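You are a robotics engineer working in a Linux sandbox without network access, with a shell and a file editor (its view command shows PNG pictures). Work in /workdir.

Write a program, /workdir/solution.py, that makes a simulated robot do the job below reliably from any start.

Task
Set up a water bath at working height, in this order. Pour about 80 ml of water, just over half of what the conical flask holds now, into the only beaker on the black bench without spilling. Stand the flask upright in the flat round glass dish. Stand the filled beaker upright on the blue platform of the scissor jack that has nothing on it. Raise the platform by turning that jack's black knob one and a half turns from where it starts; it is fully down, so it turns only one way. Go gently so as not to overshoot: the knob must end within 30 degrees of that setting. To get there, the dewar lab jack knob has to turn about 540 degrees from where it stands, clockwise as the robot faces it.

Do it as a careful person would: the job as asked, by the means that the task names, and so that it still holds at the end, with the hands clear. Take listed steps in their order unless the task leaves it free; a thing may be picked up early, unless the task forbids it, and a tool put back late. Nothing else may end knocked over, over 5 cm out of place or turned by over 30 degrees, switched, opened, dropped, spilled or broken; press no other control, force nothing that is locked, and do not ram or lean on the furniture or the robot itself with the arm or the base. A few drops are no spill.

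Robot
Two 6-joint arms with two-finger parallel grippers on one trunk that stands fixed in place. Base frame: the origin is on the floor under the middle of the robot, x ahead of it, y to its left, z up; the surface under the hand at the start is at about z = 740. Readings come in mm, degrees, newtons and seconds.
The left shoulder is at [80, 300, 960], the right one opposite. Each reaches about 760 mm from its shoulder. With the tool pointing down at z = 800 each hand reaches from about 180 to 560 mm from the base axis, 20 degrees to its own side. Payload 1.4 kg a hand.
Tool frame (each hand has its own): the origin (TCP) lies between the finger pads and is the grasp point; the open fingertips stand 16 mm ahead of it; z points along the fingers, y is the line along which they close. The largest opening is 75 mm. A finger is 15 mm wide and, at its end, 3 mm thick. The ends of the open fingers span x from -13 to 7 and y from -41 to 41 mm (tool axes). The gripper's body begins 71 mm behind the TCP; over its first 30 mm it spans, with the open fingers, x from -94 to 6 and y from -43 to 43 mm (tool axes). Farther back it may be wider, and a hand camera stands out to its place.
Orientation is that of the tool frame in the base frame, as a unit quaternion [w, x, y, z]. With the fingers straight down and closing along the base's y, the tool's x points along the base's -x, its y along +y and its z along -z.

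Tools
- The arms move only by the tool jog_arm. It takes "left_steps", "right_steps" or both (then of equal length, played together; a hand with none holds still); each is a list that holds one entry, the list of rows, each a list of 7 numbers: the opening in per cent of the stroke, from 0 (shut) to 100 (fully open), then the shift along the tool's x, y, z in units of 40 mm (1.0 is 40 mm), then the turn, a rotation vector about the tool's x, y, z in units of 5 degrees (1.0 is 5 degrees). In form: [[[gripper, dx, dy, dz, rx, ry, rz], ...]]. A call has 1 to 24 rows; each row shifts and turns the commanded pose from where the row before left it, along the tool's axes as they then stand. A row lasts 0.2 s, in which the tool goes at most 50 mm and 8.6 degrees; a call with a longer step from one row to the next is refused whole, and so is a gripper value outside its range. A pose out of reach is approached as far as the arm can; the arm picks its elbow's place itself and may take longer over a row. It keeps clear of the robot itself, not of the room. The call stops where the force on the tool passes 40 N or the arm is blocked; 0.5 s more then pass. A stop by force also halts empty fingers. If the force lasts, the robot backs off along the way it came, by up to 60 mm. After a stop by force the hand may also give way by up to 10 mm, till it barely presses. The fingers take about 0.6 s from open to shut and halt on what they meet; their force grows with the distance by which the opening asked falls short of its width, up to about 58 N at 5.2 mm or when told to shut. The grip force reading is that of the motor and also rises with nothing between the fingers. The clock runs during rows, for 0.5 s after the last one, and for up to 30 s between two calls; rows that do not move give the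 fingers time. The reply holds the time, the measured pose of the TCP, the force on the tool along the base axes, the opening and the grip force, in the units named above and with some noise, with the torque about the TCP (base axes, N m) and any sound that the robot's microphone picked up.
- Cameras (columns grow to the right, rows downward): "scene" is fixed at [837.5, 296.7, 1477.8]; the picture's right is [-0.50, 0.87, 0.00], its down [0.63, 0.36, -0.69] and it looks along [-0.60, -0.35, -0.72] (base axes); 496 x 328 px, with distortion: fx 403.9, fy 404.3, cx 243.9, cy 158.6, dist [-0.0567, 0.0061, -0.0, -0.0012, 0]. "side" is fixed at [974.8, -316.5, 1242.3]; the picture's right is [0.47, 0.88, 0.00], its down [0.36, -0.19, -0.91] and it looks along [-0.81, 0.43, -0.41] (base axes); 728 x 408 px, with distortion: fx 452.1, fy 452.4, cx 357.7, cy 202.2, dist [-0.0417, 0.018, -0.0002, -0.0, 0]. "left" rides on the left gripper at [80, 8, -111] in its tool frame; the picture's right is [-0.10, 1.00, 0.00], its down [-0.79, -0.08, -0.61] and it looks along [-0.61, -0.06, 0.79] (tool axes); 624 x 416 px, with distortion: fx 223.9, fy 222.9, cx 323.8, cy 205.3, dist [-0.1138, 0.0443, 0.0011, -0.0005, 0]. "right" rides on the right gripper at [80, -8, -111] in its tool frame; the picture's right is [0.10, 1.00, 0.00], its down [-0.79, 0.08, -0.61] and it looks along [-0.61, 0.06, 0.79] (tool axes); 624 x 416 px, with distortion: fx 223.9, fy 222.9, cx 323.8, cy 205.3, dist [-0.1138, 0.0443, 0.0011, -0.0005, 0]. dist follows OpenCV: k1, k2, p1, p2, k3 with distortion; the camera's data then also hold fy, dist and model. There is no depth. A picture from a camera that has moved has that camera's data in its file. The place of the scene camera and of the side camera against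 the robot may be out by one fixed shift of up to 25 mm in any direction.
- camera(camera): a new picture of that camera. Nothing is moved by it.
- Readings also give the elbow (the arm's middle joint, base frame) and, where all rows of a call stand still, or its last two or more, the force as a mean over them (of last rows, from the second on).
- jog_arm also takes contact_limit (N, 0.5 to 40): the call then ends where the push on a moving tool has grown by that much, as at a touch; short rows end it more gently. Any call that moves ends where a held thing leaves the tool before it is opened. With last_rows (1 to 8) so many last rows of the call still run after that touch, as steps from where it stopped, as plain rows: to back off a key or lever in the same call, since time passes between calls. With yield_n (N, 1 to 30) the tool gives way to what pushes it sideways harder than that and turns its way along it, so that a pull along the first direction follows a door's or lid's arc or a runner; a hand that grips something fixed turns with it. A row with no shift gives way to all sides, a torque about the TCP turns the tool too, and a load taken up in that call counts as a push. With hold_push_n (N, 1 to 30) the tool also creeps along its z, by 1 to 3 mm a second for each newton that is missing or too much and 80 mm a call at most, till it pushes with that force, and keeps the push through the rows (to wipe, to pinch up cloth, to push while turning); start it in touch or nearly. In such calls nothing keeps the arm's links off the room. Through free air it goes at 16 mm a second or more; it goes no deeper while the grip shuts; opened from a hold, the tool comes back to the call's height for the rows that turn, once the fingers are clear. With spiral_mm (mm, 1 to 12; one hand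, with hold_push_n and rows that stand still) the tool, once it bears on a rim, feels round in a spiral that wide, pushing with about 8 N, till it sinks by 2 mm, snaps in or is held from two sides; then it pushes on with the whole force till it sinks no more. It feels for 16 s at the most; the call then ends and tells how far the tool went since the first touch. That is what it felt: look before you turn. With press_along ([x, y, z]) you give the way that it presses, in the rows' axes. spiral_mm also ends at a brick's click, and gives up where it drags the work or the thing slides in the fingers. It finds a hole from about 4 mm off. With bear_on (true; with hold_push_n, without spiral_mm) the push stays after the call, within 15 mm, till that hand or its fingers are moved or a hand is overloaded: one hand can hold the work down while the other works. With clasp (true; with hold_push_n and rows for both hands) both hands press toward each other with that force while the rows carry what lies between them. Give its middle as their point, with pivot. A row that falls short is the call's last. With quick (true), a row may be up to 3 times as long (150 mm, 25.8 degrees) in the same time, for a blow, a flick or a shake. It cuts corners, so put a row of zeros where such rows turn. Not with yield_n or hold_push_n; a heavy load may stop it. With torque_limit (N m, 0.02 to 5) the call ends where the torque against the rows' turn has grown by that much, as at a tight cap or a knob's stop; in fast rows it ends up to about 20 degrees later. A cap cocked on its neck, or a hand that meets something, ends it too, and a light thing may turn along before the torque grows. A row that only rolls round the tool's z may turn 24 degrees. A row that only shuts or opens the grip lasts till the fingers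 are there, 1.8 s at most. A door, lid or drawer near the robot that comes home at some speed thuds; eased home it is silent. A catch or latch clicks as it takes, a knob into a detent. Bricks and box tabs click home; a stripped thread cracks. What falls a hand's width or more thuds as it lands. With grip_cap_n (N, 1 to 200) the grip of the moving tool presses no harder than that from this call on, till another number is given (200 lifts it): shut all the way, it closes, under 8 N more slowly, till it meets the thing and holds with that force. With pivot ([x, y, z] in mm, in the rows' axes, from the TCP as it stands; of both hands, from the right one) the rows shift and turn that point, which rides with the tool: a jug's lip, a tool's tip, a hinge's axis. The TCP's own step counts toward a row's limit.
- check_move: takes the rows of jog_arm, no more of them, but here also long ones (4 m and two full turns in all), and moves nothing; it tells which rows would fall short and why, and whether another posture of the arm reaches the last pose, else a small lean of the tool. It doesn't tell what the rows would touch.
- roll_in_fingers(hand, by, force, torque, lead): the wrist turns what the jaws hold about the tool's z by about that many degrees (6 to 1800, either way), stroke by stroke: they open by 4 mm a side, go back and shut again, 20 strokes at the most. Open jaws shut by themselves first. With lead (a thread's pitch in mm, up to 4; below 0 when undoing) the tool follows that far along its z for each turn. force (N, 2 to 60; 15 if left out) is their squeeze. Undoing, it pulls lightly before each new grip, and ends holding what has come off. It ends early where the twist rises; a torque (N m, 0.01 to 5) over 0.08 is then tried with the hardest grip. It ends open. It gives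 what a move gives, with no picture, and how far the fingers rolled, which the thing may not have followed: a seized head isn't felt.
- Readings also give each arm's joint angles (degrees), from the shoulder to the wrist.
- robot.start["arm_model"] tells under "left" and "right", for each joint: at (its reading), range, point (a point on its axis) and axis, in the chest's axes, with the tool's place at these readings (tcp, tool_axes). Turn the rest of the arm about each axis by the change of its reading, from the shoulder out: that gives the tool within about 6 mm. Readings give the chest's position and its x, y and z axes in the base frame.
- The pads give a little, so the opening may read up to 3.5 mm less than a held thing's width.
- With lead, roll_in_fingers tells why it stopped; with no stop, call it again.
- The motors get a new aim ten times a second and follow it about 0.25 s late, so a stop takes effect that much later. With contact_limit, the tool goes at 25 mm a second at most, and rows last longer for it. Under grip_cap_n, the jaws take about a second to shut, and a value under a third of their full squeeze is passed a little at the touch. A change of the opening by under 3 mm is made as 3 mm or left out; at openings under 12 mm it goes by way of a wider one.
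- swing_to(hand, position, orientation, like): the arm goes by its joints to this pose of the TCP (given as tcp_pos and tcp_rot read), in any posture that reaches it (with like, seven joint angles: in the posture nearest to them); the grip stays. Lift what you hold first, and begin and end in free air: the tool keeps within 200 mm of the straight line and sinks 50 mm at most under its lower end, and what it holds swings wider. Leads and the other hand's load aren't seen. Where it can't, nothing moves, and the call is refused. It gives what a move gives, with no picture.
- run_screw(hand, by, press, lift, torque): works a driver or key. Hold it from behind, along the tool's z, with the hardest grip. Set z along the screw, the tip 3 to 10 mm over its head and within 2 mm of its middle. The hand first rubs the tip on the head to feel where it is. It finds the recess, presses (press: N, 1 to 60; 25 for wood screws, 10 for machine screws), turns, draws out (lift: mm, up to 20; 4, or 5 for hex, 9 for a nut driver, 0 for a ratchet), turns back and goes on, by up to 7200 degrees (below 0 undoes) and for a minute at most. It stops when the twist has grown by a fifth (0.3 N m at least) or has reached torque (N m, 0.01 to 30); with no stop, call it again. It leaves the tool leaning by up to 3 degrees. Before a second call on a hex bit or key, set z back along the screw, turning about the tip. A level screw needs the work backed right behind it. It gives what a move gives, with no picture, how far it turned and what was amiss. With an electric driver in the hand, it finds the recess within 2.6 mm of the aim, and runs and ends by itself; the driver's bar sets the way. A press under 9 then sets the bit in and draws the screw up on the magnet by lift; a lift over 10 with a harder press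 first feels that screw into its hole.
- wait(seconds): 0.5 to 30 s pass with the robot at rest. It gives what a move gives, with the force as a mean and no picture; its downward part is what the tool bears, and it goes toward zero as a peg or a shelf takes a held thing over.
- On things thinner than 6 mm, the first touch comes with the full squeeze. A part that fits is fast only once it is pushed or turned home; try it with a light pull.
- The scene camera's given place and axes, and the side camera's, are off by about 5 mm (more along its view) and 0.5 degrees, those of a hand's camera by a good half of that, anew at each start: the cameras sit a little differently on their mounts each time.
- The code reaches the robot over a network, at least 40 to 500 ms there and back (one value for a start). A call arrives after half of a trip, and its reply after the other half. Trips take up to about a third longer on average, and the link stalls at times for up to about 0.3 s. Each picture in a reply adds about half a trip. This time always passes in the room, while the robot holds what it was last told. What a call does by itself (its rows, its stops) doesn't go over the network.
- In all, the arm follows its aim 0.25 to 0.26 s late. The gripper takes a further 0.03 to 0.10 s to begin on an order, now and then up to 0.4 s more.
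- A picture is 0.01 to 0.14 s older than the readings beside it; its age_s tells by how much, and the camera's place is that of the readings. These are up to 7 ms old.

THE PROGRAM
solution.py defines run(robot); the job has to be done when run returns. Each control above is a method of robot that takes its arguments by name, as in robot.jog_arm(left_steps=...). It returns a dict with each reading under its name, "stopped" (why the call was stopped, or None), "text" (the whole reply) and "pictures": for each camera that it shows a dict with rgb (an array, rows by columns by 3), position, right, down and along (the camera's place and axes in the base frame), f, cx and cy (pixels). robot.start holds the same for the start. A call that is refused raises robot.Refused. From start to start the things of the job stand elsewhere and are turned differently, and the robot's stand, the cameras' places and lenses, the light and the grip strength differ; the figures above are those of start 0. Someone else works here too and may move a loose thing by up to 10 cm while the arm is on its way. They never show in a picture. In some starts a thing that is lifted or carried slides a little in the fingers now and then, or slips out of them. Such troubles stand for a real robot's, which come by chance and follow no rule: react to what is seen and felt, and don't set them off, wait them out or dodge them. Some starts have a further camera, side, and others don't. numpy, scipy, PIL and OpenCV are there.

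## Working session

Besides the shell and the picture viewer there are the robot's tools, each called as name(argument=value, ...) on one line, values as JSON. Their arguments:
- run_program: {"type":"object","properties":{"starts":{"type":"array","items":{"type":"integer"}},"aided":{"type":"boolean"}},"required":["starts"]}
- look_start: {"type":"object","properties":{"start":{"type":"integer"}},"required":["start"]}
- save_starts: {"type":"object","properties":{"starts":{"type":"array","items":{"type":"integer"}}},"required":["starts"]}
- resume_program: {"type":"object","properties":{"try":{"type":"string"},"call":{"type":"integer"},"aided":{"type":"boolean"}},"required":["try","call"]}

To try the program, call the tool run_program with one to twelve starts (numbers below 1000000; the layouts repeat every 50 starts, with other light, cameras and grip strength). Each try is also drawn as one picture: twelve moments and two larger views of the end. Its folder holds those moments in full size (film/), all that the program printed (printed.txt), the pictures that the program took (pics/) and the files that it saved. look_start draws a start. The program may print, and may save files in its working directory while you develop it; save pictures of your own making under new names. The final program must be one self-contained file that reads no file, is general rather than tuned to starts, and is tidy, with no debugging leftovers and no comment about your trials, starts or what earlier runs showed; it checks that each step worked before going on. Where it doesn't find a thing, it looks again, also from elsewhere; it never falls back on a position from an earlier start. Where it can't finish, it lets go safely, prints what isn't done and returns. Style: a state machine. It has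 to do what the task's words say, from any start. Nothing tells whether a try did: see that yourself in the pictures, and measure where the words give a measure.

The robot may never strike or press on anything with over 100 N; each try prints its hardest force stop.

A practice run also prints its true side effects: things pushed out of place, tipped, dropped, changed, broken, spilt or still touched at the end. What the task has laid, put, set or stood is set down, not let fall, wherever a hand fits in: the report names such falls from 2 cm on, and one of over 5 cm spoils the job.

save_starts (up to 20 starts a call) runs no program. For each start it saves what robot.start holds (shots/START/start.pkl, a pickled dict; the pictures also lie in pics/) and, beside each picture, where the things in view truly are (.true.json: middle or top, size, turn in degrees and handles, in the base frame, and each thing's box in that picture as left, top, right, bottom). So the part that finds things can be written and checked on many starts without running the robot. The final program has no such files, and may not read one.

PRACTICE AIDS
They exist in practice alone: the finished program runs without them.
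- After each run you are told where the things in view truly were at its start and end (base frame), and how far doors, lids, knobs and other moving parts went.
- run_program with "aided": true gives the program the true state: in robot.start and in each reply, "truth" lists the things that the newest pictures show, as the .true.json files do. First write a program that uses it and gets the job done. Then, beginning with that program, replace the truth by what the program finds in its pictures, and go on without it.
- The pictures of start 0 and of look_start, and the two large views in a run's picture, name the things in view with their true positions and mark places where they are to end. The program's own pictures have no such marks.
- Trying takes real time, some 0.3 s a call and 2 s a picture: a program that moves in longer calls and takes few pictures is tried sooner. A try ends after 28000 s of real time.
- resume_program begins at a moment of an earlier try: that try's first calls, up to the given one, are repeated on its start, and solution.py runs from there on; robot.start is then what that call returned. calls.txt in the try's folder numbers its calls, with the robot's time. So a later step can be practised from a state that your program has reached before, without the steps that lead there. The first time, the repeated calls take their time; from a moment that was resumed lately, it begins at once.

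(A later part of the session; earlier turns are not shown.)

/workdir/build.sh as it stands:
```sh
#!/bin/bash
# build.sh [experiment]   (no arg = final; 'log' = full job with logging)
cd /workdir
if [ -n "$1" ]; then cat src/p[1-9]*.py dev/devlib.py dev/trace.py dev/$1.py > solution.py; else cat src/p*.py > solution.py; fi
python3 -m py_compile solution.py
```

```bash
cd /workdir && cat src/p6_plan.py src/p7_rig.py
```

```text
# ---------------------------------------------------------------- what the arms must keep clear of

SHOULDER_PLATE = ((-100, -450, 795), (168, 450, 853))
BENCH_EDGE = -238.0
FAR_FROM_TIPS = np.r_[3:5, 8:28]  # among the balls that cover an arm


def look_pose(hand, point, az, elevation, distance, above=22.0, roll=0.0):
    """Tool pose whose camera looks toward `az` and down at a point that lies `above` degrees up the picture."""
    sight = rot_z(az) @ rot_y(90 + elevation)
    R = sight @ rot_z(90 + roll) @ rot_x(-above) @ CAMERA_AXES[hand].T
    return point - distance * sight[:, 2] - R @ CAMERA_PLACE[hand], R


def arm_balls(arm, q, opening=75.0):
    """Balls (x, y, z, radius) that cover the arm at these joint readings; the first ten are the fingers."""
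    points, R = arm.calibration.true_chain(arm.hand, q)
    g = opening / 2
    tool = np.array([(x, s * (g + y), z, r) for s in (1, -1) for x, y, z, r in (
        (-3, 2, 8, 9), (-10, 7, -20, 15), (-15, 13, -55, 20), (-50, 13, -60, 17), (-82, 13, -64, 12))]
        + [(x, y, -84, 24) for x in (-22, -66) for y in (-24, 24)]
        + [(-44, 0, z, 35) for z in (-115, -145, -175)]
        + [(88, 0, -121, 24), (50, 0, -125, 11), (20, 0, -125, 11)], float)
    upward = unit(points[3] - points[2])
    outward = np.cross(upward, rot_z(-SIDE[arm.hand] * q[0])[:, 1])
    links = [(*(points[3] + 55 * outward), 42), (*points[2], 45), (*points[1], 50)]
    links += [(*(points[1] + (points[2] - points[1]) * t), 38) for t in (0.25, 0.5, 0.75)]
    links += [(*(points[0] + (points[1] - points[0]) * t), 40) for t in (0.4, 0.7)]
    return np.vstack([balls_at(tool, (points[-1], R)), links])


def box_gap(points, low, high):
    d = np.maximum(np.asarray(low) - points, points - np.asarray(high))
    return np.linalg.norm(np.maximum(d, 0), axis=1) + np.minimum(d.max(1), 0)


def post_gap(points, place, radius, top):
    d = np.c_[np.linalg.norm(points[:, :2] - place[:2], axis=1) - radius, points[:, 2] - top]
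    return np.linalg.norm(np.maximum(d, 0), axis=1) + np.minimum(d.max(1), 0)


class Room:
    """Free space: above the bench, off the robot, the jack, the glassware and the clutter round the work area."""

    def __init__(self, jack, posts=(), other_arm=None, ceiling_of_unknown=None):
        self.jack, self.posts, self.other_arm, self.unknown = jack, list(posts), other_arm, ceiling_of_unknown

    def hides(self, eye, point):
        """Whether the robot's body, or a tall thing that stands elsewhere, is in the way of a look at a point."""
        share = np.linspace(0, 1, 15)
        line = eye + (point - eye) * share[:, None]
        tall = [post for post in self.posts if apart(post[0], point) > 75 and post[2] > point[2] + 50]
        return (np.min([box_gap(line, *SHOULDER_PLATE)] + [post_gap(line, *post) for post in tall], axis=0) < 42 * share).any()

    def gaps(self, balls, bench=True):
        p, own = balls[:, :3], self.jack.to_own(balls[:, :3])
        gaps = [p[:, 2] - BENCH * bench,
                box_gap(p, *SHOULDER_PLATE),
                post_gap(p, np.array([-40.0, 0]), 40, 2000),
                box_gap(own, (*-PLATE_HALF, 0), (*PLATE_HALF, PLATE_TOP)),
                box_gap(own, (-128, -28, 0), (0, 28, PLATE_TOP)),
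                box_gap(own, (139, 124, 0), (900, 900, 905)), box_gap(own, (60, 360, 0), (900, 900, 818)) - 27,
                box_gap(own, (115, -900, 0), (900, -280, 935)), box_gap(own, (0, -900, 0), (900, -325, 785)),
                box_gap(own, (-120, -900, 0), (900, -570, 960))]
        gaps += [post_gap(p, *post) for post in self.posts]
        if self.unknown is not None:
            gaps.append(box_gap(own, (-250, -900, 0), (900, 900, self.unknown)))
        gaps = np.min(gaps, axis=0) - balls[:, 3]
        return gaps if self.other_arm is None else np.minimum(gaps, self.arm_gaps(balls))

    def arm_gaps(self, balls):
        apart = np.linalg.norm(balls[:, None, :3] - self.other_arm[None, :, :3], axis=2) - self.other_arm[:, 3]
        return apart.min(1) - balls[:, 3] - 15

    def clearance(self, arm, q, opening=75.0, load=None):
        """Least gap, in mm, between the room and the arm with the balls that it carries (tool axes)."""
        balls = arm_balls(arm, q, opening)
        carried = balls[:0] if load is None else balls_at(load, arm.calibration.true_pose(arm.hand, q))
        outer = np.vstack([balls[:22], carried])
        return min(self.gaps(np.vstack([balls, carried])).min(),
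                   (post_gap(outer[:, :3], arm_root(arm.hand), 62, 1010) - outer[:, 3]).min())


def joint_line(hand, a, b, step=30.0, angle=7.0):
    """Joint angles from a (left out) to b, in steps that move the tool by about `step` mm and `angle` degrees."""
    poses = [forward(hand, a + (b - a) * t) for t in np.linspace(0, 1, 5)]
    need = max(max(np.linalg.norm(v[0] - u[0]) / step, np.linalg.norm(turn_of(u[1].T @ v[1])) / angle)
               for u, v in zip(poses, poses[1:]))
    n = max(1, int(np.ceil(4 * need)))
    return [a + (b - a) * k / n for k in range(1, n + 1)]


def find_route(arm, goal, room, wanted=15.0):
    """A path of joint angles for the empty hand: direct, or by way of raised postures. None if all are blocked."""
    hand, start = arm.hand, arm.target

    def raised(q, up, back=0.0):
        p, R = forward(hand, q)
        for share in (1.0, 0.7, 0.4):
            for lean in (0, 10, 20, 35):
                higher = inverse(hand, (p + share * (up * UP - back * R[:, 2]),
                                        turn(-lean * rot_z(-SIDE[hand] * q[0])[:, 1]) @ R))
                if joint_margin(higher) > 0:
                    return higher
        return q

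    at_start, at_goal = (room.clearance(arm, q, arm.width) - 2 for q in (start, goal))
    tucked = np.array([(start[0] + goal[0]) / 2, 0, 80, 60, 90, (start[5] + goal[5]) / 2])
    ways = [[]] + [via for way in ((45, 30), (60, 0), (110, 60), (130, 0), (220, 0)) for via in (
        [raised(start, *way)], [raised(goal, *way)], [raised(start, *way), raised(goal, *way)])]
    ways += [[raised(start, *way), *middle, raised(goal, *way)] for way in ((110, 60), (130, 0))
             for middle in ([tucked], [np.r_[start[0], tucked[1:]], np.r_[goal[0], tucked[1:]]])]
    best = (None, -6.0)
    for via in ways:
        stations = [start, *via, goal]
        path = [q for a, b in zip(stations, stations[1:]) for q in joint_line(hand, a, b)]
        gone = np.cumsum([np.linalg.norm(forward(hand, a)[0] - forward(hand, b)[0]) for a, b in zip([start] + path, path)])
        needed = np.minimum(wanted, np.minimum(at_start + gone / 8, max(at_goal, 0) + (gone[-1] - gone) / 8))
        spare = min(room.clearance(arm, q, arm.width) - gap for q, gap in zip(path, needed))
        if spare > best[1]:
            best = (path, spare)
        if spare >= 0:
            break
    return best[0]


# ---------------------------------------------------------------- both arms in the room

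PARKED = np.array([-8.0, 0, 85, 60, 90, 0])
SURVEY_VIEWS = (((-70, 230, -30, 58, 330), (-150, 320, 0, 62, 290), (-70, 230, 25, 55, 330)),
                ((20, 220, 0, 55, 280), (-170, 120, 0, 60, 280), (-120, 420, 0, 62, 280)))
OTHER = {"left": "right", "right": "left"}
JACK_VIEWS = ((0, 52, 320), (-45, 58, 290), (35, 50, 335), (-20, 65, 300), (15, 45, 360))


class Rig:
    """The two arms, what is known of the bench, and the moves and looks that the steps are made of."""

    def __init__(self, robot):
        self.robot = robot
        self.calibration = Calibration()
        self.arms = {hand: Arm(robot, hand, self.calibration) for hand in SIDE}
        self.places, self.leans = {}, {}
        self.rough_jack, self.ceiling = None, 925.0

    @property
    def jack(self):
        return self.calibration.jack or self.rough_jack

    def axes_of(self, thing):
        return turn(self.leans.get(thing, np.zeros(3)))

    def room(self, hand, without=(), other=None):
        """What this hand must keep clear of; `other` stands in for the other arm's joint angles."""
        neighbour = self.arms[OTHER[hand]]
        posts = [(place, radius, place[2] + top) for thing, place in self.places.items() if thing not in without
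                 for radius, top in thing.posts]
        if other is None or neighbour.thing is not None:
            other = neighbour.q
        balls = arm_balls(neighbour, other, neighbour.width)
        if neighbour.thing is not None:
            balls = np.vstack([balls, balls_at(neighbour.thing.balls(), neighbour.load_pose)])
        return Room(self.jack, posts, balls, self.ceiling)

    def go(self, hand, pose):
        """Takes an empty hand to a pose by a free way; the other arm makes room if it must."""
        arm = self.arms[hand]
        q = arm.joints(pose)
        if self.room(hand).arm_gaps(arm_balls(arm, q)).min() < 15:
            self.park(OTHER[hand])
        path = find_route(arm, q, self.room(hand))
        if path is None and self.park(OTHER[hand]):
            path = find_route(arm, q, self.room(hand))
        if path is None:
            raise Trouble("the %s arm has no free way" % hand)
        arm.sag = np.zeros(6)
        if arm.follow_joints(path):
            raise Trouble("the %s arm was stopped on its way" % hand)

    def park(self, hand):
        """Draws an empty arm back out of the way. Returns whether it moved."""
        arm = self.arms[hand]
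        if arm.thing is not None or abs(arm.target - PARKED).max() < 1:
            return False
        path = find_route(arm, PARKED, self.room(hand))
        if path is None:
            return False
        arm.sag = np.zeros(6)
        arm.follow_joints(path)
        arm.regain_step()
        return True

    def viewpoint(self, hand, point, az, elevation, distance, above=22.0, room=None):
        """The free pose nearest to the wanted one from which the hand's camera sees a point, or None."""
        room = room or self.room(hand, other=PARKED)
        options = sorted(itertools.product((0, -10, 10, -20, 20, -35, 35, -50, 50), (0, -6, 6, -13, 13, 20),
                                           (0, -20, 20, -40, 40), (0, 40)),
                         key=lambda o: abs(o[0]) + 2 * abs(o[1]) + abs(o[2]) / 4 + o[3] / 2)
        for more_az, more_elevation, roll, more_distance in options:
            pose = look_pose(hand, point, az + more_az, elevation + more_elevation, distance + more_distance, above, roll)
            q = self.calibration.joints_for(hand, pose)
            eye = pose[0] + pose[1] @ CAMERA_PLACE[hand]
            if joint_margin(q) > 5 and room.clearance(self.arms[hand], q) > 15 and not room.hides(eye, point):
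                return pose
        return None

    def look_at(self, hand, point, swing, elevation, distance, spread=0.3):
        """A picture of a point, taken `swing` degrees off the line from the shoulder, inward if positive."""
        az = azimuth(point - arm_root(hand)) + swing * SIDE[hand]
        pose = self.viewpoint(hand, point, az, elevation, distance)
        if pose is None:
            return None
        self.go(hand, pose)
        return self.arms[hand].look(spread)

    def find_jack(self):
        """Finds the jack and calibrates both arms against it."""
        for arm in self.arms.values():
            arm.grip(75)
            arm.move(moved(arm.aim, max(0.0, 960 - arm.aim[0][2]) * UP))
            arm.regain_step()
        first = [View(name, picture) for name, picture in self.robot.start["pictures"].items()]
        for view in first:
            if view.name in SIDE:
                view.hide_hand(75)
        self.rough_jack = find_platform(first, (540, 0), 300)[0]
        self.calibration.jack = None
        if not any(self.sight_jack(hand) for hand in ("right", "left")):
            raise Trouble("the empty scissor jack was not found")
        for hand in ("right", "left"):
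            self.calibrate(hand)

    def sight_jack(self, hand):
        """Looks for the platform with one hand, and tells by its sides' lengths which way the jack faces."""
        for spot in (self.rough_jack.origin, (540, 0), (540, -200), (540, 200)):
            view = self.look_at(hand, at_height(spot, PLATE_TOP), 0, 52, 320)
            jack, share = find_platform([view], spot, 260) if view else (None, 0)
            if share > 0.6:
                break
        else:
            return False
        self.rough_jack = jack
        views = [view] + [self.look_at(hand, at_height(jack.origin, PLATE_TOP), *way) for way in JACK_VIEWS[1:3]]
        trials = []
        for yaw in (jack.yaw - 90, jack.yaw, jack.yaw + 90):
            if abs(yaw) < 70:
                trial = Calibration(Jack(*jack.origin[:2], yaw))
                for view in filter(None, views):
                    trial.add(copy.deepcopy(view), 1.3 if len(trial.views) < 2 else 0.5)
                trials.append(trial)
        best = max(trials, key=Calibration.merit)
        if len(best.views) >= 2:
            vars(self.calibration).update(vars(best))
        return self.calibration.jack is not None

    def calibrate(self, hand):
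        for way in JACK_VIEWS:
            count = sum(view.name == hand for view in self.calibration.views)
            if count >= 3:
                return
            self.look_at(hand, at_height(self.jack.origin, PLATE_TOP), *way, spread=1.3 if count < 2 else 0.5)
        if sum(view.name == hand for view in self.calibration.views) < 2:
            raise Trouble("the %s camera could not be aligned with the jack" % hand)

    def jack_has_moved(self, hand):
        view = self.look_at(hand, at_height(self.jack.origin, PLATE_TOP), *JACK_VIEWS[0])
        jack, share = find_platform([view], self.jack.origin, 240) if view else (None, 0)
        return share > 0.6 and apart(jack.origin, self.jack.origin) > 10

    def free_places(self, thing, centre, half, cell, unsure=(), ruled_out=()):
        """Places on the bench round `centre` where the thing could be standing."""
        places = plan_grid(centre, half, cell, BENCH).reshape(-1, 3)
        room = Room(self.jack, [(place, other.radius, BENCH + 50) for other, place in self.places.items()
                                if other not in (thing, *unsure) and place[2] < BENCH + 20]
                    + [(place, 0, BENCH + 50) for place in ruled_out])
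        gap = room.gaps(np.c_[places + 6 * UP, np.zeros(len(places))], bench=False)
        own = self.jack.to_own(places)
        return places[(gap > thing.radius - 12) & (own[:, 0] > BENCH_EDGE) & (own[:, 0] < 190) & (abs(own[:, 1]) < 520)]

    def search(self, thing, views, places):
        """The best of these places for a thing, and its match. Taller glassware is masked, as its rings mislead."""
        poses = {other: (place, self.axes_of(other)) for other, place in self.places.items()}
        poses.update({arm.thing: arm.load_pose for arm in self.arms.values() if arm.thing is not None})
        views = [copy.copy(view) for view in views if view is not None]
        for view, other in itertools.product(views, poses):
            if other.height > thing.height:
                other.hide_in(view, poses[other])
        return thing.search(views, places.reshape(-1, 3), self.axes_of(thing))

    def spot(self, thing, view):
        """Where one picture shows the thing near its last known place, or None."""
        known = self.places[thing]
        places = self.free_places(thing, known, 125, 3.0) if known[2] == BENCH else plan_grid(known, 60, 3.0, known[2])
        place, match = self.search(thing, [view], places)
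        return place if match > thing.threshold else None

    def survey(self, things, ruled_out=()):
        """Searches the work area for these things from more and more viewpoints, in the end on the platform too."""
        missing, views = list(things), {hand: [] for hand in SIDE}
        self.ceiling = 890.0
        for ways in SURVEY_VIEWS:
            for hand in SIDE:
                for ahead, aside, *way in ways:
                    views[hand].append(self.look_at(hand, self.jack.to_base([ahead, aside * SIDE[hand], BENCH]), *way))
                self.park(hand)
            for thing in list(missing):
                areas = [(hand, self.free_places(thing, self.jack.to_base([-30, 250 * side, 0]), 300, 4.0, missing, ruled_out))
                         for hand, side in SIDE.items()]
                if ways is SURVEY_VIEWS[-1]:
                    areas += [(hand, self.jack.to_base(plan_grid((0, 0), 100, 4.0, PLATE_TOP))) for hand in SIDE]
                self.leans.pop(thing, None)
                place, match = max((self.search(thing, views[hand], places) for hand, places in areas), key=lambda found: found[1])
                if match > thing.threshold:
                    self.places[thing] = place
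                    missing.remove(thing)
            if not missing:
                self.ceiling = None
                return
        raise Trouble("not found: the " + ", the ".join(thing.name for thing in missing))

    def locate(self, thing, hand):
        """Looks at a thing from close by until two looks in a row agree on where it stands."""
        last, ruled_out = self.places.get(thing), []
        for attempt in range(3):
            if attempt or thing not in self.places:
                self.survey([thing], ruled_out)
            for swing in (0, -30, 25):
                view = self.look_at(hand, self.places[thing] + 0.3 * thing.height * UP, swing, 52, 260)
                place = view and self.spot(thing, view)
                if place is not None:
                    self.places[thing] = place
                    if last is not None and np.linalg.norm(place - last) < 7:
                        return place
                    last = place
            ruled_out.append(self.places[thing])
        raise Trouble("the %s could not be located" % thing.name)

    def margin(self, hand, poses, room, opening=75.0, load=None, enough=-90.0):
        """The least of joint margin (degrees) and clearance (mm) over these poses; stops early below `enough`."""
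        least = np.inf
        for pose in poses:
            q = self.calibration.joints_for(hand, pose)
            least = min(least, joint_margin(q))
            if least > enough:
                least = min(least, room.clearance(self.arms[hand], q, opening, load))
            if least <= enough:
                break
        return least

    def best(self, hand, options, poses_of, room, opening=75.0, load=None, plenty=25.0):
        """The first of the options with plenty of margin, else the one with the most: (option, margin)."""
        best = (None, -20.0)
        for option in options:
            margin = self.margin(hand, poses_of(option), room, opening, load, best[1])
            if margin > best[1]:
                best = (option, margin)
            if margin >= plenty:
                break
        return best

    def carry(self, hand, goal):
        """Takes the held thing to a tool pose in free air: up as far as needed, round the shoulder, and down."""
        arm, root = self.arms[hand], arm_root(hand)
        start = arm.aim

        def route(height, inward):
            ends = [(at_height(p, max(p[2], height)), R) for p, R in (start, goal)]
            bearings, radii = zip(*((azimuth(p - root), np.hypot(*(p - root)[:2])) for p, _ in ends))
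            turning = [rot_z(-bearing) @ R for bearing, (_, R) in zip(bearings, ends)]
            swing, twist = wrap(bearings[1] - bearings[0]), turn_of(turning[1] @ turning[0].T)
            across = [(at_height(root + (np.interp(t, (0, 1), radii) - inward * np.sin(np.pi * t)) * heading(bearings[0] + swing * t),
                                 np.interp(t, (0, 1), (ends[0][0][2], ends[1][0][2]))),
                       rot_z(bearings[0] + swing * t) @ turn(twist * t) @ turning[0]) for t in np.linspace(0, 1, 13)]
            return [start, *across, goal]

        def poses_of(option):
            stations = route(*option)
            return [pose for a, b in zip(stations, stations[1:]) for pose in between(a, b, 25, 8)]

        lowest = max(start[0][2], goal[0][2])
        options = [(lowest + up, inward) for up in (0, 30, 60, 100, 140) for inward in (0, 50, -50, 100, -100)]
        for enough in (6.0, 0.0):
            room = self.room(hand)
            wanted = min(15.0, self.margin(hand, (start, goal), room, arm.width, arm.load_balls) - 1)
            option, margin = self.best(hand, options, poses_of, room, arm.width, arm.load_balls, wanted)
            if margin >= min(wanted, enough) and margin > -12:
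                return arm.convey(smooth(route(*option), 14, 3))
            self.park(OTHER[hand])
        raise Trouble("there is no free way for the %s" % arm.thing.name)
```

```bash
cd /workdir && cat src/p8_hands.py
```

```text
# ---------------------------------------------------------------- handling the glassware

GRIP_HEIGHT, GRIP_WIDTH = {FLASK: 117.0, BEAKER: 50.0}, {FLASK: 35.5, BEAKER: 69.0}
AZIMUTHS = sorted(range(-110, 111, 10), key=abs)
SIGHT_DIP = 32.0  # with flatter fingers the camera does not show the foot of a held thing
ON_RIM, IN_DISH = 14.0, 11.5  # the flask's foot is as wide as the dish, and sinks into it only this little
LIGHT_SQUEEZE = 3.2  # mm; fingers that were told to shut would flick a slipping beaker over


def nominal_grasp(thing, dip):
    """The thing's pose in the tool's axes, with the fingers `dip` degrees below level; its own x is where they head."""
    return invert((GRIP_HEIGHT[thing] * UP, tool_axes(0, dip)))


def dip_of(grasp):
    return -np.arcsin(grasp[1][2, 2]) / DEG


def holding(place, az, grasp, axes=np.eye(3)):
    """The tool's pose when what it holds is at a place, upright unless `axes` lean, and the fingers head to `az`."""
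    return compose((place, axes @ rot_z(az)), invert(grasp))


def backed_off(pose, distance):
    return moved(pose, -distance * pose[1][:, 2])


def sighting(grip, grasp, distance=75.0):
    """A pose short of a grip, with the fingers dipped so far that the camera shows the whole thing."""
    p, R = backed_off(grip, distance)
    return p, R @ rot_y(max(10.0, 43 - dip_of(grasp)))


class Hands(Rig):
    """Takes things and stands them down."""

    def plan_grip(self, hand, thing, place, grasp, axes=np.eye(3)):
        """From which azimuth the hand can take the thing at a place, or leave it there: (azimuth, margin)."""
        bearing = azimuth(place - arm_root(hand))
        there = [other for other, known in self.places.items() if other is thing or apart(known, place) < 25]

        def poses_of(az):
            pose = holding(place, az, grasp, axes)
            return pose, backed_off(pose, 75), moved(pose, 30 * UP), sighting(pose, grasp), sighting(pose, grasp, 48)

        return self.best(hand, [bearing + a for a in AZIMUTHS], poses_of, self.room(hand, there, PARKED), plenty=20)

    def plan_transfer(self, thing, goals, hands, dips):
        """The first hand, dip and goal with room to take the thing from its place to there, else the roomiest."""
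        best = (None, 2.0)
        for hand, dip in itertools.product(hands, dips):
            grasp = nominal_grasp(thing, dip)
            at_start = self.plan_grip(hand, thing, self.places[thing], grasp, self.axes_of(thing))[1]
            for goal in goals if at_start > best[1] else ():
                margin = min(at_start, self.plan_grip(hand, thing, goal, grasp)[1])
                if margin >= 12:
                    return hand, dip, goal
                if margin > best[1]:
                    best = ((hand, dip, goal), margin)
        if best[0] is None:
            raise Trouble("there is no room to move the %s" % thing.name)
        return best[0]

    def spare_places(self, hand, thing, grasp, near, needed):
        """Free places on the bench where the hand can leave the thing with this margin, the nearest first."""
        spots = self.jack.to_base(plan_grid((-50, 0), 300, 20, BENCH).reshape(-1, 3))
        gaps = self.room(hand, [thing], PARKED).gaps(np.c_[spots + 20 * UP, np.full(len(spots), thing.radius)], False)
        spots = spots[(gaps > 30) & (self.jack.to_own(spots)[:, 0] > BENCH_EDGE + 50)]
        return (spot for spot in sorted(spots, key=lambda spot: apart(spot, near))
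                if self.plan_grip(hand, thing, spot, grasp)[1] > needed)

    def close_in(self, hand, thing, grasp):
        """Brings the open fingers round a thing, looking as it goes. Returns the azimuth to which they head."""
        arm = self.arms[hand]
        for _ in range(5):
            known, axes = self.places[thing], self.axes_of(thing)
            az, margin = self.plan_grip(hand, thing, known, grasp, axes)
            if margin < 2:
                raise Trouble("the %s cannot be gripped where it stands" % thing.name)
            self.go(hand, sighting(holding(known, az, grasp, axes), grasp))
            place = self.spot(thing, arm.look())
            hidden = place is None
            place = self.places[thing] = self.locate(thing, hand) if hidden else place
            if np.linalg.norm(place - known) > 7:
                continue
            if hidden:
                self.go(hand, sighting(holding(place, az, grasp, axes), grasp))
            arm.move(sighting(holding(place, az, grasp, axes), grasp, 48), 10)
            nearer, match = (place, 1.0) if hidden else thing.refine([arm.look()], place, axes)
            if match > 0.6 * thing.threshold and apart(nearer, place) < 4:
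                self.places[thing] = (place + nearer) / 2
                grip = holding(self.places[thing], az, grasp, axes)
                arm.move(backed_off(grip, 35), 8)
                arm.settle()
                arm.move(grip, 7)
                arm.settle()
                return az
            arm.move(sighting(holding(place, az, grasp, axes), grasp), 10)
        raise Trouble("the %s does not stay in place" % thing.name)

    def take(self, hand, thing, dip, mass):
        """Grips a thing and lifts it clear."""
        arm, grasp = self.arms[hand], nominal_grasp(thing, dip)
        arm.grip(75)
        az = self.close_in(hand, thing, grasp)
        arm.grip(0)
        if abs(arm.width - GRIP_WIDTH[thing]) > 5:
            raise Trouble("the fingers missed the %s" % thing.name)
        if thing is BEAKER:
            arm.grip(arm.width - LIGHT_SQUEEZE)
        arm.thing, arm.taken_from, arm.held_width = thing, self.places.pop(thing), arm.width
        place, axes = compose(invert(arm.pose), (arm.taken_from, self.axes_of(thing) @ rot_z(az)))
        arm.grasp = (place * [1, 0, 1], rot_y(turn_of(axes @ grasp[1].T)[1]) @ grasp[1])
        self.leans.pop(thing, None)
        arm.target = arm.joints(arm.pose)
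        arm.bear(mass)
        arm.move(holding(arm.taken_from + 28 * UP, az, arm.grasp), 8)
        self.check_grip(hand)

    def follow_load(self, hand):
        """Looks how the held thing lies in the fingers now. Returns the picture, and whether it has slid down."""
        arm = self.arms[hand]
        view = arm.look()
        if arm.feel_load():
            return view, True
        whole = dip_of(arm.grasp) > SIGHT_DIP
        shape, pivots = HELD_FLASK if arm.thing is FLASK else arm.thing, range(-12, 13, 2) if whole else (-3, 0, 3)
        kept, lower = (fit_in_hand(shape, view, arm.pose, arm.grasp, pivots, slides, (-1, 0, 1), 1.2)
                       for slides in (np.arange(-6, 8, 1.5), np.arange(-36, -11, 1.5)))
        slid = lower[0] > max(kept[0] + 0.07, 0.65 * shape.threshold)
        if slid:
            arm.grasp = lower[1]
        elif whole and arm.thing is FLASK:
            match, grasp = fit_in_hand(FLASK, view, arm.pose, arm.grasp, np.arange(-16, 16.1, 0.5), [0], np.arange(-3, 3.1, 0.5), 0.8)
            arm.grasp = grasp if match > FLASK.threshold else arm.grasp
        elif whole and kept[0] > shape.threshold and abs(dip_of(kept[1]) - dip_of(arm.grasp)) > 7:
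            arm.grasp = kept[1]
        return view, slid

    def follow_tipped_flask(self, hand, view):
        """Whether a picture shows that the tipped flask's weight has turned it about the pads; the grasp follows it."""
        arm = self.arms[hand]
        lip = fit_in_hand(FAR_LIP, view, arm.pose, arm.grasp, range(-6, 4, 3), range(-3, 4), (-1, 0, 1), 0.8)[0]
        kept, sunk = (fit_in_hand(HELD_FLASK, view, arm.pose, arm.grasp, pivots, range(-6, 7), (-1, 0, 1), 1.2)
                      for pivots in (range(-9, 7, 3), range(-39, -14, 3)))
        turned = lip < FAR_LIP.threshold and sunk[0] > kept[0] + 0.18
        if turned:
            arm.grasp = sunk[1]
        return turned

    def check_grip(self, hand):
        """Makes sure that the thing is still held as it was taken. Returns the picture."""
        view, slid = self.follow_load(hand)
        if slid:
            raise Trouble("the %s has slid in the fingers" % self.arms[hand].thing.name)
        return view

    def bring(self, hand, place, height):
        """Carries the held thing to hang upright over a place. Returns the azimuth to which the fingers head."""
        arm = self.arms[hand]
        az, margin = self.plan_grip(hand, arm.thing, place, arm.grasp)
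        if margin < 0:
            raise Trouble("the %s cannot be set down there" % arm.thing.name)
        self.carry(hand, holding(place + height * UP, az, arm.grasp))
        return az

    def touch_down(self, hand, place, az):
        """Lowers the held thing toward a place in small steps. Returns the height at which it stops following, or None."""
        arm = self.arms[hand]
        arm.move(holding(place + 6 * UP, az, arm.grasp), 3)
        for _ in range(8):
            before = arm.load_pose[0][2]
            arm.lead(between(arm.aim, moved(arm.aim, -3 * UP), 1.6, 1))
            if before - arm.load_pose[0][2] < 1.2 and arm.pose[0][2] > arm.aim[0][2] + 2:
                return arm.load_pose[0][2]
        return None

    def lower(self, hand, place):
        """Lowers the held thing upright onto a place. Returns whether it came all the way down."""
        arm = self.arms[hand]
        foot, axes = arm.load_pose
        if apart(foot, place) < 15 and foot[2] < place[2] + 12:
            az = azimuth(axes[:, 0])
        else:
            az = self.bring(hand, place, 28)
            self.follow_load(hand)
            arm.move(holding(place + 18 * UP, az, arm.grasp), 6)
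            arm.settle(tolerance=2.5, tries=3)
        self.touch_down(hand, place, az)
        return arm.load_pose[0][2] < place[2] + 11

    def stand(self, hand, place):
        """Sets the held thing down at a place; if something is in the way there, at a spare place on the bench."""
        arm = self.arms[hand]
        if not self.lower(hand, place) and place[2] == BENCH:
            arm.move(moved(arm.aim, 35 * UP), 8)
            spare = (spot for spot in self.spare_places(hand, arm.thing, arm.grasp, place, 9) if apart(spot, place) > 110)
            place = next(spare, place)
            self.lower(hand, place)
        self.let_go(hand, place)

    def put_back(self, hand, suits=lambda place: True):
        """Stands the held thing on the bench: where it came from, or else on the nearest spare place that suits."""
        arm = self.arms[hand]
        places = itertools.chain([arm.taken_from] if arm.taken_from[2] == BENCH else [],
                                 self.spare_places(hand, arm.thing, arm.grasp, arm.taken_from, 6))
        self.stand(hand, next(filter(suits, places), arm.taken_from))

    def let_go(self, hand, place):
        """Hands the weight over to the support, opens the fingers and draws them away."""
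        arm = self.arms[hand]
        arm.relax()
        self.places[arm.thing], arm.thing = place, None
        arm.grip(75)
        arm.move(backed_off(arm.aim, 75), 8)

    def free_hand(self, hand):
        """After trouble: stands down what the hand still holds, or else opens it and draws it back."""
        arm = self.arms[hand]
        arm.rest()
        if arm.holds:
            arm.regain_step()
            return self.put_back(hand)
        if arm.thing is not None:
            self.places[arm.thing], arm.thing = self.landing(arm.load_pose[0]), None
            arm.bear(0.0)
        if arm.opening < 100 or self.room(hand).clearance(arm, arm.q, arm.width) < 5:
            arm.grip(34 if self.at_the_knob(hand) else 75)
            arm.move(backed_off(arm.aim, 60), 8)
        arm.regain_step()

    def landing(self, point):
        """Where a thing comes to stand that leaves the fingers at this point."""
        if (abs(self.jack.to_own(point)[:2]) < PLATE_HALF + 15).all():
            return at_height(point, PLATE_TOP)
        return at_height(point, BENCH + IN_DISH * (DISH in self.places and apart(point, self.places[DISH]) < 20))

    def at_the_knob(self, hand):
        return np.linalg.norm(self.jack.to_own(self.arms[hand].pose[0]) - [KNOB_X, 0, KNOB_Z]) < 66
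```

```bash
cd /workdir && sed -n 1,250p src/p9_job.py
```

```text
# ---------------------------------------------------------------- the job

WANTED_ML, WANTED_TURN = 80.0, 540.0
FLASK_KG, BEAKER_KG = 0.26, 0.09  # as they stand at the start
POURING_DIPS, FLASK_DIPS, BEAKER_DIPS = (15, 25, 40), (55, 40, 70), (35, 45, 30)
POISED = (55.0, 62.0)  # tilt and extra height at which the flask arrives over the beaker
BRIMMING, STEEPEST = 70.0, 104.0  # tilts between which the water runs
POUR_SWEEP = ((96.0, 0.0), POISED, (80.0, 0.0), (55.0, 0.0), (68.0, 0.0))
PINCH_RADIUS = 27.0  # from the knob's axis to the TCP
LONGEST_STROKE = 35.0  # well under the angle from lobe to lobe, so that the lobes tell how far the knob has followed
SEEKING = np.array([(-4.5, 0, 0), (0, 4, 0), (4, 0, 0), (0, -4, 0), (-3, -1, 0), (2.5, 0, 0)])  # mm from the dish's middle


def pouring(beaker, way, grasp, tilt, higher=0.0):
    """The tool's pose with the flask's lip over the beaker, tipped toward the azimuth way[0] and spun by way[1]."""
    az, spin = way
    tip = turn(tilt * heading(az + 90))
    above_rim = np.interp(tilt, (50, 60, 70, 80, 90), (64, 49, 38, 30, 26)) + higher
    lip = beaker + (BEAKER.height + above_rim) * UP + 2 * heading(az)
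    return compose((lip - tip @ (145 * UP + 16 * heading(az)), tip @ rot_z(az + spin)), invert(grasp))


def at_knob(jack, angle, side, turned, radius):
    """Tool pose with the fingers on the knob's two faces, `angle` degrees from straight above toward the jack's left."""
    outward = jack.R @ rot_x(-angle)[:, 2]
    closing = side * jack.R[:, 0]
    centre = jack.to_base([KNOB_X, 0, KNOB_Z + KNOB_RISE * turned])
    return centre + radius * outward, np.c_[np.cross(outward, closing), closing, -outward]


class Job(Hands):
    """A state machine: each state does one step, checks it, and returns the state that follows."""

    MOST_STATES, MOST_TROUBLES = 80, 10

    def __init__(self, robot):
        super().__init__(robot)
        self.pourer, self.pouring_dip = "right", POURING_DIPS[0]
        self.poured, self.dish_offset = 0.0, np.zeros(3)
        self.turned, self.last_swing, self.doubtful_miss, self.first_phase = 0.0, 0.0, 0.0, None
        self.open_steps = [("pouring 80 ml into the beaker", self.arrange, [FLASK, BEAKER, DISH]),
                           ("standing the flask in the dish", self.stand_flask, [FLASK, BEAKER, DISH]),
                           ("standing the beaker on the jack", self.stand_beaker, [BEAKER]),
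                           ("turning the knob", self.turn_knob, [])]

    @property
    def helper(self):
        return OTHER[self.pourer]

    def run(self):
        state, troubles = self.prepare, 0
        for _ in range(self.MOST_STATES):
            try:
                state = state()
            except (Trouble, self.robot.Refused) as trouble:
                print("Trouble:", trouble)
                state, troubles = self.recover, troubles + 1
            if state is None or troubles == self.MOST_TROUBLES:
                break
        self.withdraw()
        for name, *_ in self.open_steps:
            print("Not done:", name)

    # ---- states

    def prepare(self):
        self.find_jack()
        self.survey([FLASK, BEAKER, DISH])
        self.pourer = "left" if self.jack.to_own(self.places[FLASK])[1] > 0 else "right"
        return self.next_step

    def next_step(self):
        return self.open_steps[0][1] if self.open_steps else None

    def step_done(self):
        del self.open_steps[0]
        return self.next_step

    def recover(self):
        """Frees the hands and takes stock of the bench again."""
        if self.calibration.jack is None:
            return self.prepare
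        for hand in SIDE:
            self.free_hand(hand)
        for hand in SIDE:
            self.park(hand)
        if abs(self.turned) < LONGEST_STROKE and self.jack_has_moved(self.pourer):
            self.find_jack()
        loose = self.open_steps[0][2]
        if loose and all(self.places.get(thing, BENCH * UP)[2] == BENCH for thing in loose):
            self.survey(loose)
        return self.next_step

    def arrange(self):
        """Sees that the beaker stands where the flask can be tipped over it."""
        self.pourer, self.pouring_dip, _ = self.plan_transfer(FLASK, [self.places[FLASK]], [self.pourer, self.helper], POURING_DIPS)
        grasp, place = nominal_grasp(FLASK, self.pouring_dip), self.locate(BEAKER, self.helper)
        if place[2] == BENCH and self.plan_pour(place, grasp, 9):
            return self.pour
        hand, dip, _ = self.plan_transfer(BEAKER, [place], [self.helper], BEAKER_DIPS)
        for needed in (14, 9):
            for spot in self.spare_places(hand, BEAKER, nominal_grasp(BEAKER, dip), place, needed):
                if self.plan_pour(spot, grasp, needed):
                    self.take(hand, BEAKER, dip, BEAKER_KG + self.poured / 1000)
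                    self.stand(hand, spot)
                    self.locate(BEAKER, hand)
                    return self.pour
        raise Trouble("there is no place to pour")

    def pour(self):
        arm, watcher = self.arms[self.pourer], self.arms[self.helper]
        if arm.thing is None:
            self.take(self.pourer, FLASK, self.pouring_dip, FLASK_KG - self.poured / 1000)
        known = self.places[BEAKER]
        plan = self.plan_pour(known, arm.grasp, 9) or self.plan_pour(known, arm.grasp, 3)
        if not plan:
            return self.put_flask_back
        way, watch = plan
        self.go(self.helper, watch)
        self.carry(self.pourer, pouring(known, way, arm.grasp, *POISED))
        if self.follow_tipped_flask(self.pourer, self.check_grip(self.pourer)):
            raise Trouble("the flask has turned in the fingers")
        beaker = self.spot(BEAKER, watcher.look())
        if beaker is None or apart(beaker, known) > 8:
            self.locate(BEAKER, self.helper)
            return self.pour
        self.places[BEAKER] = beaker
        try:
            filled = self.fill(beaker, way)
        finally:
            self.tip_to(beaker, way, POISED[0], 2.5)
            arm.move(pouring(beaker, way, arm.grasp, *POISED), 12)
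            self.follow_tipped_flask(self.pourer, arm.look())
        if not filled:
            return self.pour
        self.step_done()
        return self.put_flask_back

    def put_flask_back(self):
        """Stands the flask where it can be taken again with steep fingers."""
        steep = nominal_grasp(FLASK, FLASK_DIPS[0])
        self.put_back(self.pourer, lambda place: self.plan_grip(self.pourer, FLASK, place, steep)[1] > 6)
        return self.next_step

    def stand_flask(self):
        """Takes the flask anew with steep fingers, so that the camera shows its foot, and feels it into the dish."""
        self.park(self.helper)
        if FLASK in self.leans:
            return self.lift_flask_off
        if self.places[FLASK][2] == BENCH + IN_DISH:
            return self.check_flask
        dish = self.locate(DISH, self.pourer)
        hand, dip, _ = self.plan_transfer(FLASK, [dish + IN_DISH * UP], [self.pourer, self.helper], FLASK_DIPS)
        self.take(hand, FLASK, dip, FLASK_KG - self.poured / 1000)
        self.seat_flask(hand, self.aim_at_dish(hand))
        return self.check_flask

    def lift_flask_off(self):
        """Moves a flask that sits badly from the dish to the bench, where it can be taken straight again."""
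        hand, dip, _ = self.plan_transfer(FLASK, [self.places[FLASK]], [self.pourer], FLASK_DIPS)
        self.take(hand, FLASK, dip, FLASK_KG - self.poured / 1000)
        return self.put_flask_back

    def check_flask(self):
        foot = self.places[FLASK]
        views = list(filter(None, [self.look_at(self.pourer, foot + 40 * UP, swing, 45, 260) for swing in (-25, 30)]))
        match, place, lean = FLASK.fit_lean(views, foot)
        if match < FLASK.threshold:
            self.places[FLASK] = at_height(foot, BENCH)
            raise Trouble("the flask is not seen in the dish")
        dish, match = DISH.search(views, plan_grid(place, 60, 3.0, BENCH).reshape(-1, 3))
        beside = match > DISH.threshold and apart(dish, place) > 14
        if beside or np.linalg.norm(lean) > 5:
            self.places[FLASK], self.leans[FLASK] = place, lean
            self.places[DISH] = dish if beside else self.places[DISH]
            self.dish_offset += 0 if beside else 4 * unit(np.cross(lean, UP))
            raise Trouble("the flask does not sit in the dish")
        self.park(self.pourer)
        return self.step_done

    def stand_beaker(self):
        if self.well_on_platform(self.locate(BEAKER, self.helper)):
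            return self.check_beaker
        toward = unit(at_height(arm_root(self.helper) - self.jack.origin, 0))
        goals = [at_height(self.jack.origin + offset * toward, PLATE_TOP) for offset in (0, 15, 30)]
        hand, dip, goal = self.plan_transfer(BEAKER, goals, [self.helper, self.pourer], BEAKER_DIPS)
        self.take(hand, BEAKER, dip, BEAKER_KG + self.poured / 1000)
        self.stand(hand, goal)
        return self.check_beaker

    def check_beaker(self):
        for hand, swing in itertools.product((self.helper, self.pourer), (0, 30)):
            view = self.look_at(hand, self.places[BEAKER] + 30 * UP, swing, 45, 260)
            place = view and self.spot(BEAKER, view)
            if place is not None and self.well_on_platform(place):
                return self.step_done
        raise Trouble("the beaker is not seen on the platform")

    def well_on_platform(self, place):
        return place[2] == PLATE_TOP and (abs(self.jack.to_own(place)[:2]) < PLATE_HALF - BEAKER.radius - 10).all()

    def turn_knob(self):
        for hand in SIDE:
            self.park(hand)
        hand, side, first, last = self.plan_strokes()
        views = self.plan_knob_views(hand, side, first, last)
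        self.arms[hand].grip(34)
        for _ in range(int(1.3 * WANTED_TURN / (first - last)) + 6):
            self.read_knob(views)
            left = WANTED_TURN - self.turned
            if abs(left) > 8:
                stroke, middle = left / np.ceil(abs(left) / (first - last)), (first + last) / 2
                self.stroke(hand, side, middle + stroke / 2, middle - stroke / 2)
            elif not self.doubtful_miss:
                return self.step_done
        raise Trouble("the knob does not follow the hand")

    def withdraw(self):
        """Leaves both hands empty and clear, as far as that can be done safely."""
        for action, hand in itertools.product((self.free_hand, self.park) if self.open_steps else (self.park,), SIDE):
            try:
                action(hand)
            except (Trouble, self.robot.Refused) as trouble:
                print("Trouble:", trouble)

    # ---- pouring

    def plan_pour(self, beaker, grasp, needed):
        """A way of tipping the flask over a beaker, and a pose to watch it from, with this margin; or None.

        Tipped sideways, the flask cannot sink about the pads; tipped forward, its stream misses the lower finger.
        """
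        hand, arm = self.pourer, self.arms[self.pourer]
        room = self.room(hand, [FLASK, BEAKER], PARKED)
        room.posts.append((beaker, 27, BENCH + 80))
        bearing, load = azimuth(beaker - arm_root(hand)), balls_at(FLASK.balls(), grasp)
        spins = np.array([61, 53]) - 0.4 * dip_of(grasp)
        ways = [(bearing + side * a, -side * spin) for spin in spins for a in range(50, 141, 10) for side in (1, -1)]
        sweeps = [[pouring(beaker, way, grasp, *stage) for stage in POUR_SWEEP] for way in ways]
        margins = np.array([self.margin(hand, sweep, room, 35, load, needed) for sweep in sweeps])
        for i in np.argsort(-np.minimum(margins, 15), kind="stable")[:8]:
            if margins[i] > needed:
                watch = self.plan_watch(beaker, np.array([np.vstack([
                    arm_balls(arm, arm.joints(pose), 35), balls_at(load, pose)]) for pose in sweeps[i]]))
                if watch is not None:
                    return ways[i], watch
        return None
```

```bash
cd /workdir && sed -n 251,480p src/p9_job.py
```

```text
    def plan_watch(self, beaker, swept):
        """A pose clear of the pouring arm's sweep from which the helper sees the water rise, best against bare bench; or None."""
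        hand, point = self.helper, beaker + 25 * UP
        room = self.room(hand, [BEAKER])
        room.posts.append((beaker, BEAKER.radius, BENCH + BEAKER.height))
        room.other_arm = np.vstack([room.other_arm, *swept])
        sight = Room(self.jack, other_arm=np.vstack(swept[[0, 2]]))
        options = []
        for az in azimuth(beaker - arm_root(hand)) + np.arange(-90, 91, 15):
            behind = np.array([[*(beaker + rot_z(az) @ [ahead, aside, 2]), 0] for ahead in (58, 102) for aside in (-24, 24)])
            backdrop = min(sight.gaps(behind, False).min(), self.jack.to_own(behind[:, :3])[:, 0].min() - BENCH_EDGE, 0) / 2
            options += [(distance / 20 + abs(roll) / 20 + elevation / 4 - backdrop, az, elevation, distance, 25, roll)
                        for elevation in (28, 36) for distance in (240, 280, 320) for roll in (0, -40, 40)]
        for _, *option in sorted(options):
            pose = look_pose(hand, point, *option)
            if self.margin(hand, [pose], room, enough=8) > 8:
                eye = pose[0] + pose[1] @ CAMERA_PLACE[hand]
                line = np.array([[*(point + (eye - point) * t), 15] for t in np.linspace(0.2, 0.9, 8)])
                if sight.gaps(line, False).min() > 0:
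                    return pose
        return None

    def tip_to(self, beaker, way, tilt, pace):
        """Tips the flask about its lip, by `pace` degrees a row."""
        arm = self.arms[self.pourer]
        now = np.arccos(compose(arm.aim, arm.grasp)[1][2, 2]) / DEG
        stations = [pouring(beaker, way, arm.grasp, t) for t in np.linspace(now, tilt, int(abs(tilt - now) / 5) + 2)]
        arm.lead(smooth([arm.aim] + stations, 4 * pace, pace))

    def fill(self, beaker, way):
        """Tips the flask little by little until the beaker holds enough. Returns False if the beaker is lost to view."""
        arm, watcher = self.arms[self.pourer], self.arms[self.helper]
        tilt = BRIMMING
        self.tip_to(beaker, way, tilt, 2.5)
        arm.settle(tolerance=3)
        views = [watcher.glance() for _ in range(2)]
        place, match = BEAKER.refine(views, beaker)
        gauge = LevelGauge(views, place, self.poured)

        def read(pause, count):
            self.robot.wait(seconds=pause)
            views = [watcher.glance() for _ in range(count)]
            content = float(np.median([gauge.millilitres(view) for view in views]))
            if BEAKER.refine(views[-1:], place)[1] < 0.55 * BEAKER.threshold or content > self.poured + 50:
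                return False
            self.poured, arm.mass = content, FLASK_KG - content / 1000
            return True

        while match > 0.7 * BEAKER.threshold and tilt < STEEPEST:
            tilt += 1.8 if self.poured == 0 else np.clip((WANTED_ML - self.poured) / 25, 0.4, 1.3)
            self.tip_to(beaker, way, tilt, 0.5)
            if not read(*((1.0, 1) if self.poured < 45 else (2.5, 2))):
                return False
            if self.poured > WANTED_ML - 3:
                self.tip_to(beaker, way, tilt - 7, 1.5)
                if not read(5.0, 3):
                    return False
                if self.poured > WANTED_ML - 5:
                    return True
        if tilt < STEEPEST:
            return False
        raise Trouble("the water does not run")

    # ---- the dish

    def plan_dish_view(self, hand):
        """A tool pose near the dish from which the camera sees it past the held flask, or None."""
        arm, dish, room = self.arms[hand], self.places[DISH], self.room(hand, other=PARKED)
        az = self.plan_grip(hand, FLASK, dish + IN_DISH * UP, arm.grasp)[0]
        if az is None:
            raise Trouble("the dish is out of reach")
        rim = dish + np.array([50 * heading(a) for a in range(0, 360, 30)])

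        def poses_of(option):
            swing, ahead, aside, height = option
            pose = holding(dish + rot_z(az + swing) @ [ahead, aside, height], az + swing, arm.grasp)
            eye = pose[0] + pose[1] @ CAMERA_PLACE[hand]
            seen = (rim - eye) @ pose[1] @ CAMERA_AXES[hand]
            seen = seen[:, :2] / seen[:, 2:]
            clear = (seen[:, 1] > -0.95).all() and (seen[:, 1] < -0.1).all() and (abs(seen[:, 0]) < 1.2).all()
            return [pose] if clear and not room.hides(eye, dish) else [moved(pose, 1e4 * UP)]

        options = [(swing, ahead, aside, height) for height in (30, 65, 100) for swing in (0, -20, 20, -45, 45)
                   for ahead in (0, -30, -60, -90, -130) for aside in (-110, 110)]
        option, margin = self.best(hand, options, poses_of, room, arm.width, arm.load_balls, 15)
        return poses_of(option)[0] if margin >= 3 else None

    def aim_at_dish(self, hand):
        """Looks at the dish and the held flask in one picture. Returns the place to aim the flask's foot at."""
        for _ in range(3):
            known, pose = self.places[DISH], self.plan_dish_view(hand)
            if pose is None:
                return known
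            self.carry(hand, pose)
            dish = self.spot(DISH, self.check_grip(hand))
            if dish is None:
                break
            self.places[DISH] = dish
            if apart(dish, known) < 7:
                return dish
        raise Trouble("the dish is not where it was")

    def seat_flask(self, hand, dish):
        """Sets the foot lightly on the rim and slides it once round the middle; once it has dropped in, the dish goes along."""
        arm = self.arms[hand]
        az = self.bring(hand, dish, 32)
        seen = self.spot(DISH, self.check_grip(hand))
        if seen is not None and apart(seen, dish) > 20:
            self.places[DISH] = seen
            raise Trouble("the dish has been moved")
        path = dish + self.dish_offset + SEEKING @ rot_z(az).T
        arm.move(holding(path[0] + (ON_RIM + 9) * UP, az, arm.grasp), 4)
        arm.settle()
        if self.touch_down(hand, path[0] + ON_RIM * UP, az) is None:
            raise Trouble("the flask finds no rim")
        for goal in path[1:]:
            for _ in range(7):
                way, press = at_height(goal - arm.load_pose[0], 0), arm.pose[0][2] - arm.aim[0][2]
                if np.linalg.norm(way) < 1.6:
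                    break
                arm.lead([moved(arm.aim, 2 * unit(way) + np.clip(press - 3.5, -1, 1) * UP)])
        self.places[DISH] = at_height(arm.load_pose[0], BENCH)
        self.let_go(hand, self.places[DISH] + IN_DISH * UP)

    # ---- the knob

    def plan_strokes(self):
        """The hand, the way round it is held, and the first and last angle of a stroke amid the widest free arc."""
        def margin(hand, side, angle):
            room, least = self.room(hand, other=PARKED), np.inf
            for radius in (PINCH_RADIUS, 55, 73):
                q = self.calibration.joints_for(hand, at_knob(self.jack, angle, side, 0, radius))
                if joint_margin(q) < 0:
                    return -1.0
                least = min(least, joint_margin(q) + 3, room.gaps(arm_balls(self.arms[hand], q, 34)[FAR_FROM_TIPS]).min())
            return least

        angles = np.arange(-50, 56, 2.5)
        margins = {way: np.array([margin(*way, angle) for angle in angles]) for way in itertools.product(SIDE, (1, -1))}
        for needed, shortest in ((8, 25), (5, 15), (2, 10)):
            runs = [(*way, angles[run.stop - 1], angles[run.start]) for way, row in margins.items()
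                    for run, in ndimage.find_objects(ndimage.label(row > needed)[0])]
            runs = [run for run in runs if run[2] - run[3] >= shortest]
            if runs:
                hand, side, first, last = max(runs, key=lambda run: run[2] - run[3])
                spare = max(0.0, first - last - LONGEST_STROKE) / 2
                return hand, side, first - spare, last + spare
        raise Trouble("the knob is out of reach")

    def plan_knob_views(self, hand, side, first, last):
        """Hands and poses that see the knob's face, the best first; the idle hand has to keep clear of the strokes."""
        arm, centre, idle_room = self.arms[hand], self.jack.to_base([KNOB_FACE, 0, KNOB_Z]), self.room(OTHER[hand])
        idle_room.other_arm = np.vstack([arm_balls(arm, arm.joints(at_knob(self.jack, a, side, 0, r)), 34)
                                         for a in np.linspace(first, last, 6) for r in (PINCH_RADIUS, 73)])
        options = []
        for watcher, room, bonus in ((OTHER[hand], idle_room, 0.1), (hand, None, 0.0)):
            poses = [self.viewpoint(watcher, centre, self.jack.yaw, elevation, 230, 30, room) for elevation in (30, 42)]
            options += [(unit(centre - pose[0] - pose[1] @ CAMERA_PLACE[watcher]) @ self.jack.R[:, 0] + bonus, watcher, pose)
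                        for pose in filter(None, poses)]
        return [option[1:] for option in sorted(options, key=lambda option: -option[0])]

    def see_lobes(self, views):
        """The lobes' angle, from the first of these views that shows them."""
        for hand, pose in views:
            self.go(hand, pose)
            self.arms[hand].rest()
            phase, match = lobe_phase(self.arms[hand].glance(), self.jack, KNOB_Z + KNOB_RISE * self.turned)
            if match > 0.4:
                return phase
        raise Trouble("the knob is not seen")

    def read_knob(self, views):
        """Corrects the count of degrees by where the lobes are seen; a large correction needs two pictures in a row."""
        phase = self.see_lobes(views)
        if self.first_phase is None:
            self.first_phase = phase
        miss = wrap(phase - self.first_phase - self.turned, 360 / LOBES)
        if abs(miss) > 8:
            slipped = self.doubtful_miss - self.last_swing / 3
            miss = slipped + wrap(miss - slipped, 360 / LOBES)
        if abs(miss) > 8 and not self.doubtful_miss:
            self.doubtful_miss = miss
        else:
            self.turned, self.doubtful_miss = self.turned + miss, 0.0
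        self.last_swing = 0.0

    def stroke(self, hand, side, first, last):
        """Pinches the knob's faces, swings the hand round its axis, and lets go."""
        arm = self.arms[hand]

        def pose(angle, radius, more=0.0):
            return at_knob(self.jack, angle, side, self.turned + more, radius)

        def angle_now():
            outward = -arm.pose[1][:, 2] @ self.jack.R
            return np.arctan2(outward[1], outward[2]) / DEG

        if self.at_the_knob(hand):
            arm.lead(smooth([arm.aim] + [pose(a, 55) for a in np.linspace(angle_now(), first, 6)], 15, 6))
        else:
            self.go(hand, pose(first, 73))
        radius = PINCH_RADIUS
        for _ in range(4):
            arm.move(pose(first, radius), 7)
            short = (pose(first, PINCH_RADIUS)[0] - arm.pose[0]) @ arm.pose[1][:, 2]
            if short < 2:
                break
            radius -= min(short, 4)
        arm.grip(0)
        if not 10 < arm.width < 24:
            raise Trouble("the fingers missed the knob")
        before = angle_now()
        try:
            arm.lead(smooth([pose(a, radius, first - a) for a in np.linspace(first, last, 13)], 10, 4))
        finally:
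            self.last_swing = 0.97 * (before - angle_now())
            self.turned += self.last_swing
        arm.grip(34)
        arm.move(pose(last, 55), 9)


def run(robot):
    Job(robot).run()
```

```bash
cd /workdir && ./build.sh && wc -l solution.py && grep -n -i -E "truth|pickle|open\(|debug|TODO|start [0-9]|run [0-9]" solution.py; grep -n "print(" solution.py; md5sum solution.py; cp solution.py dev/final_a.py; python3 -m pyflakes solution.py 2>&1 | head; ls runs | tail -12; ls runs/057_start175
```

```text
1941 solution.py
1526:                print("Trouble:", trouble)
1532:            print("Not done:", name)
1694:                print("Trouble:", trouble)
6b8d74719d434397d5ce8bef801655c5  solution.py
python3.13: No module named pyflakes
056_start174
056_start177
057_start175
057_start176
057_start178
057_start179
057_start180
057_start181
057_start182
057_start183
057_start184
057_start185
calls.txt
film
film.png
log.pkl
pics
printed.txt
solution.py
trace.txt
```

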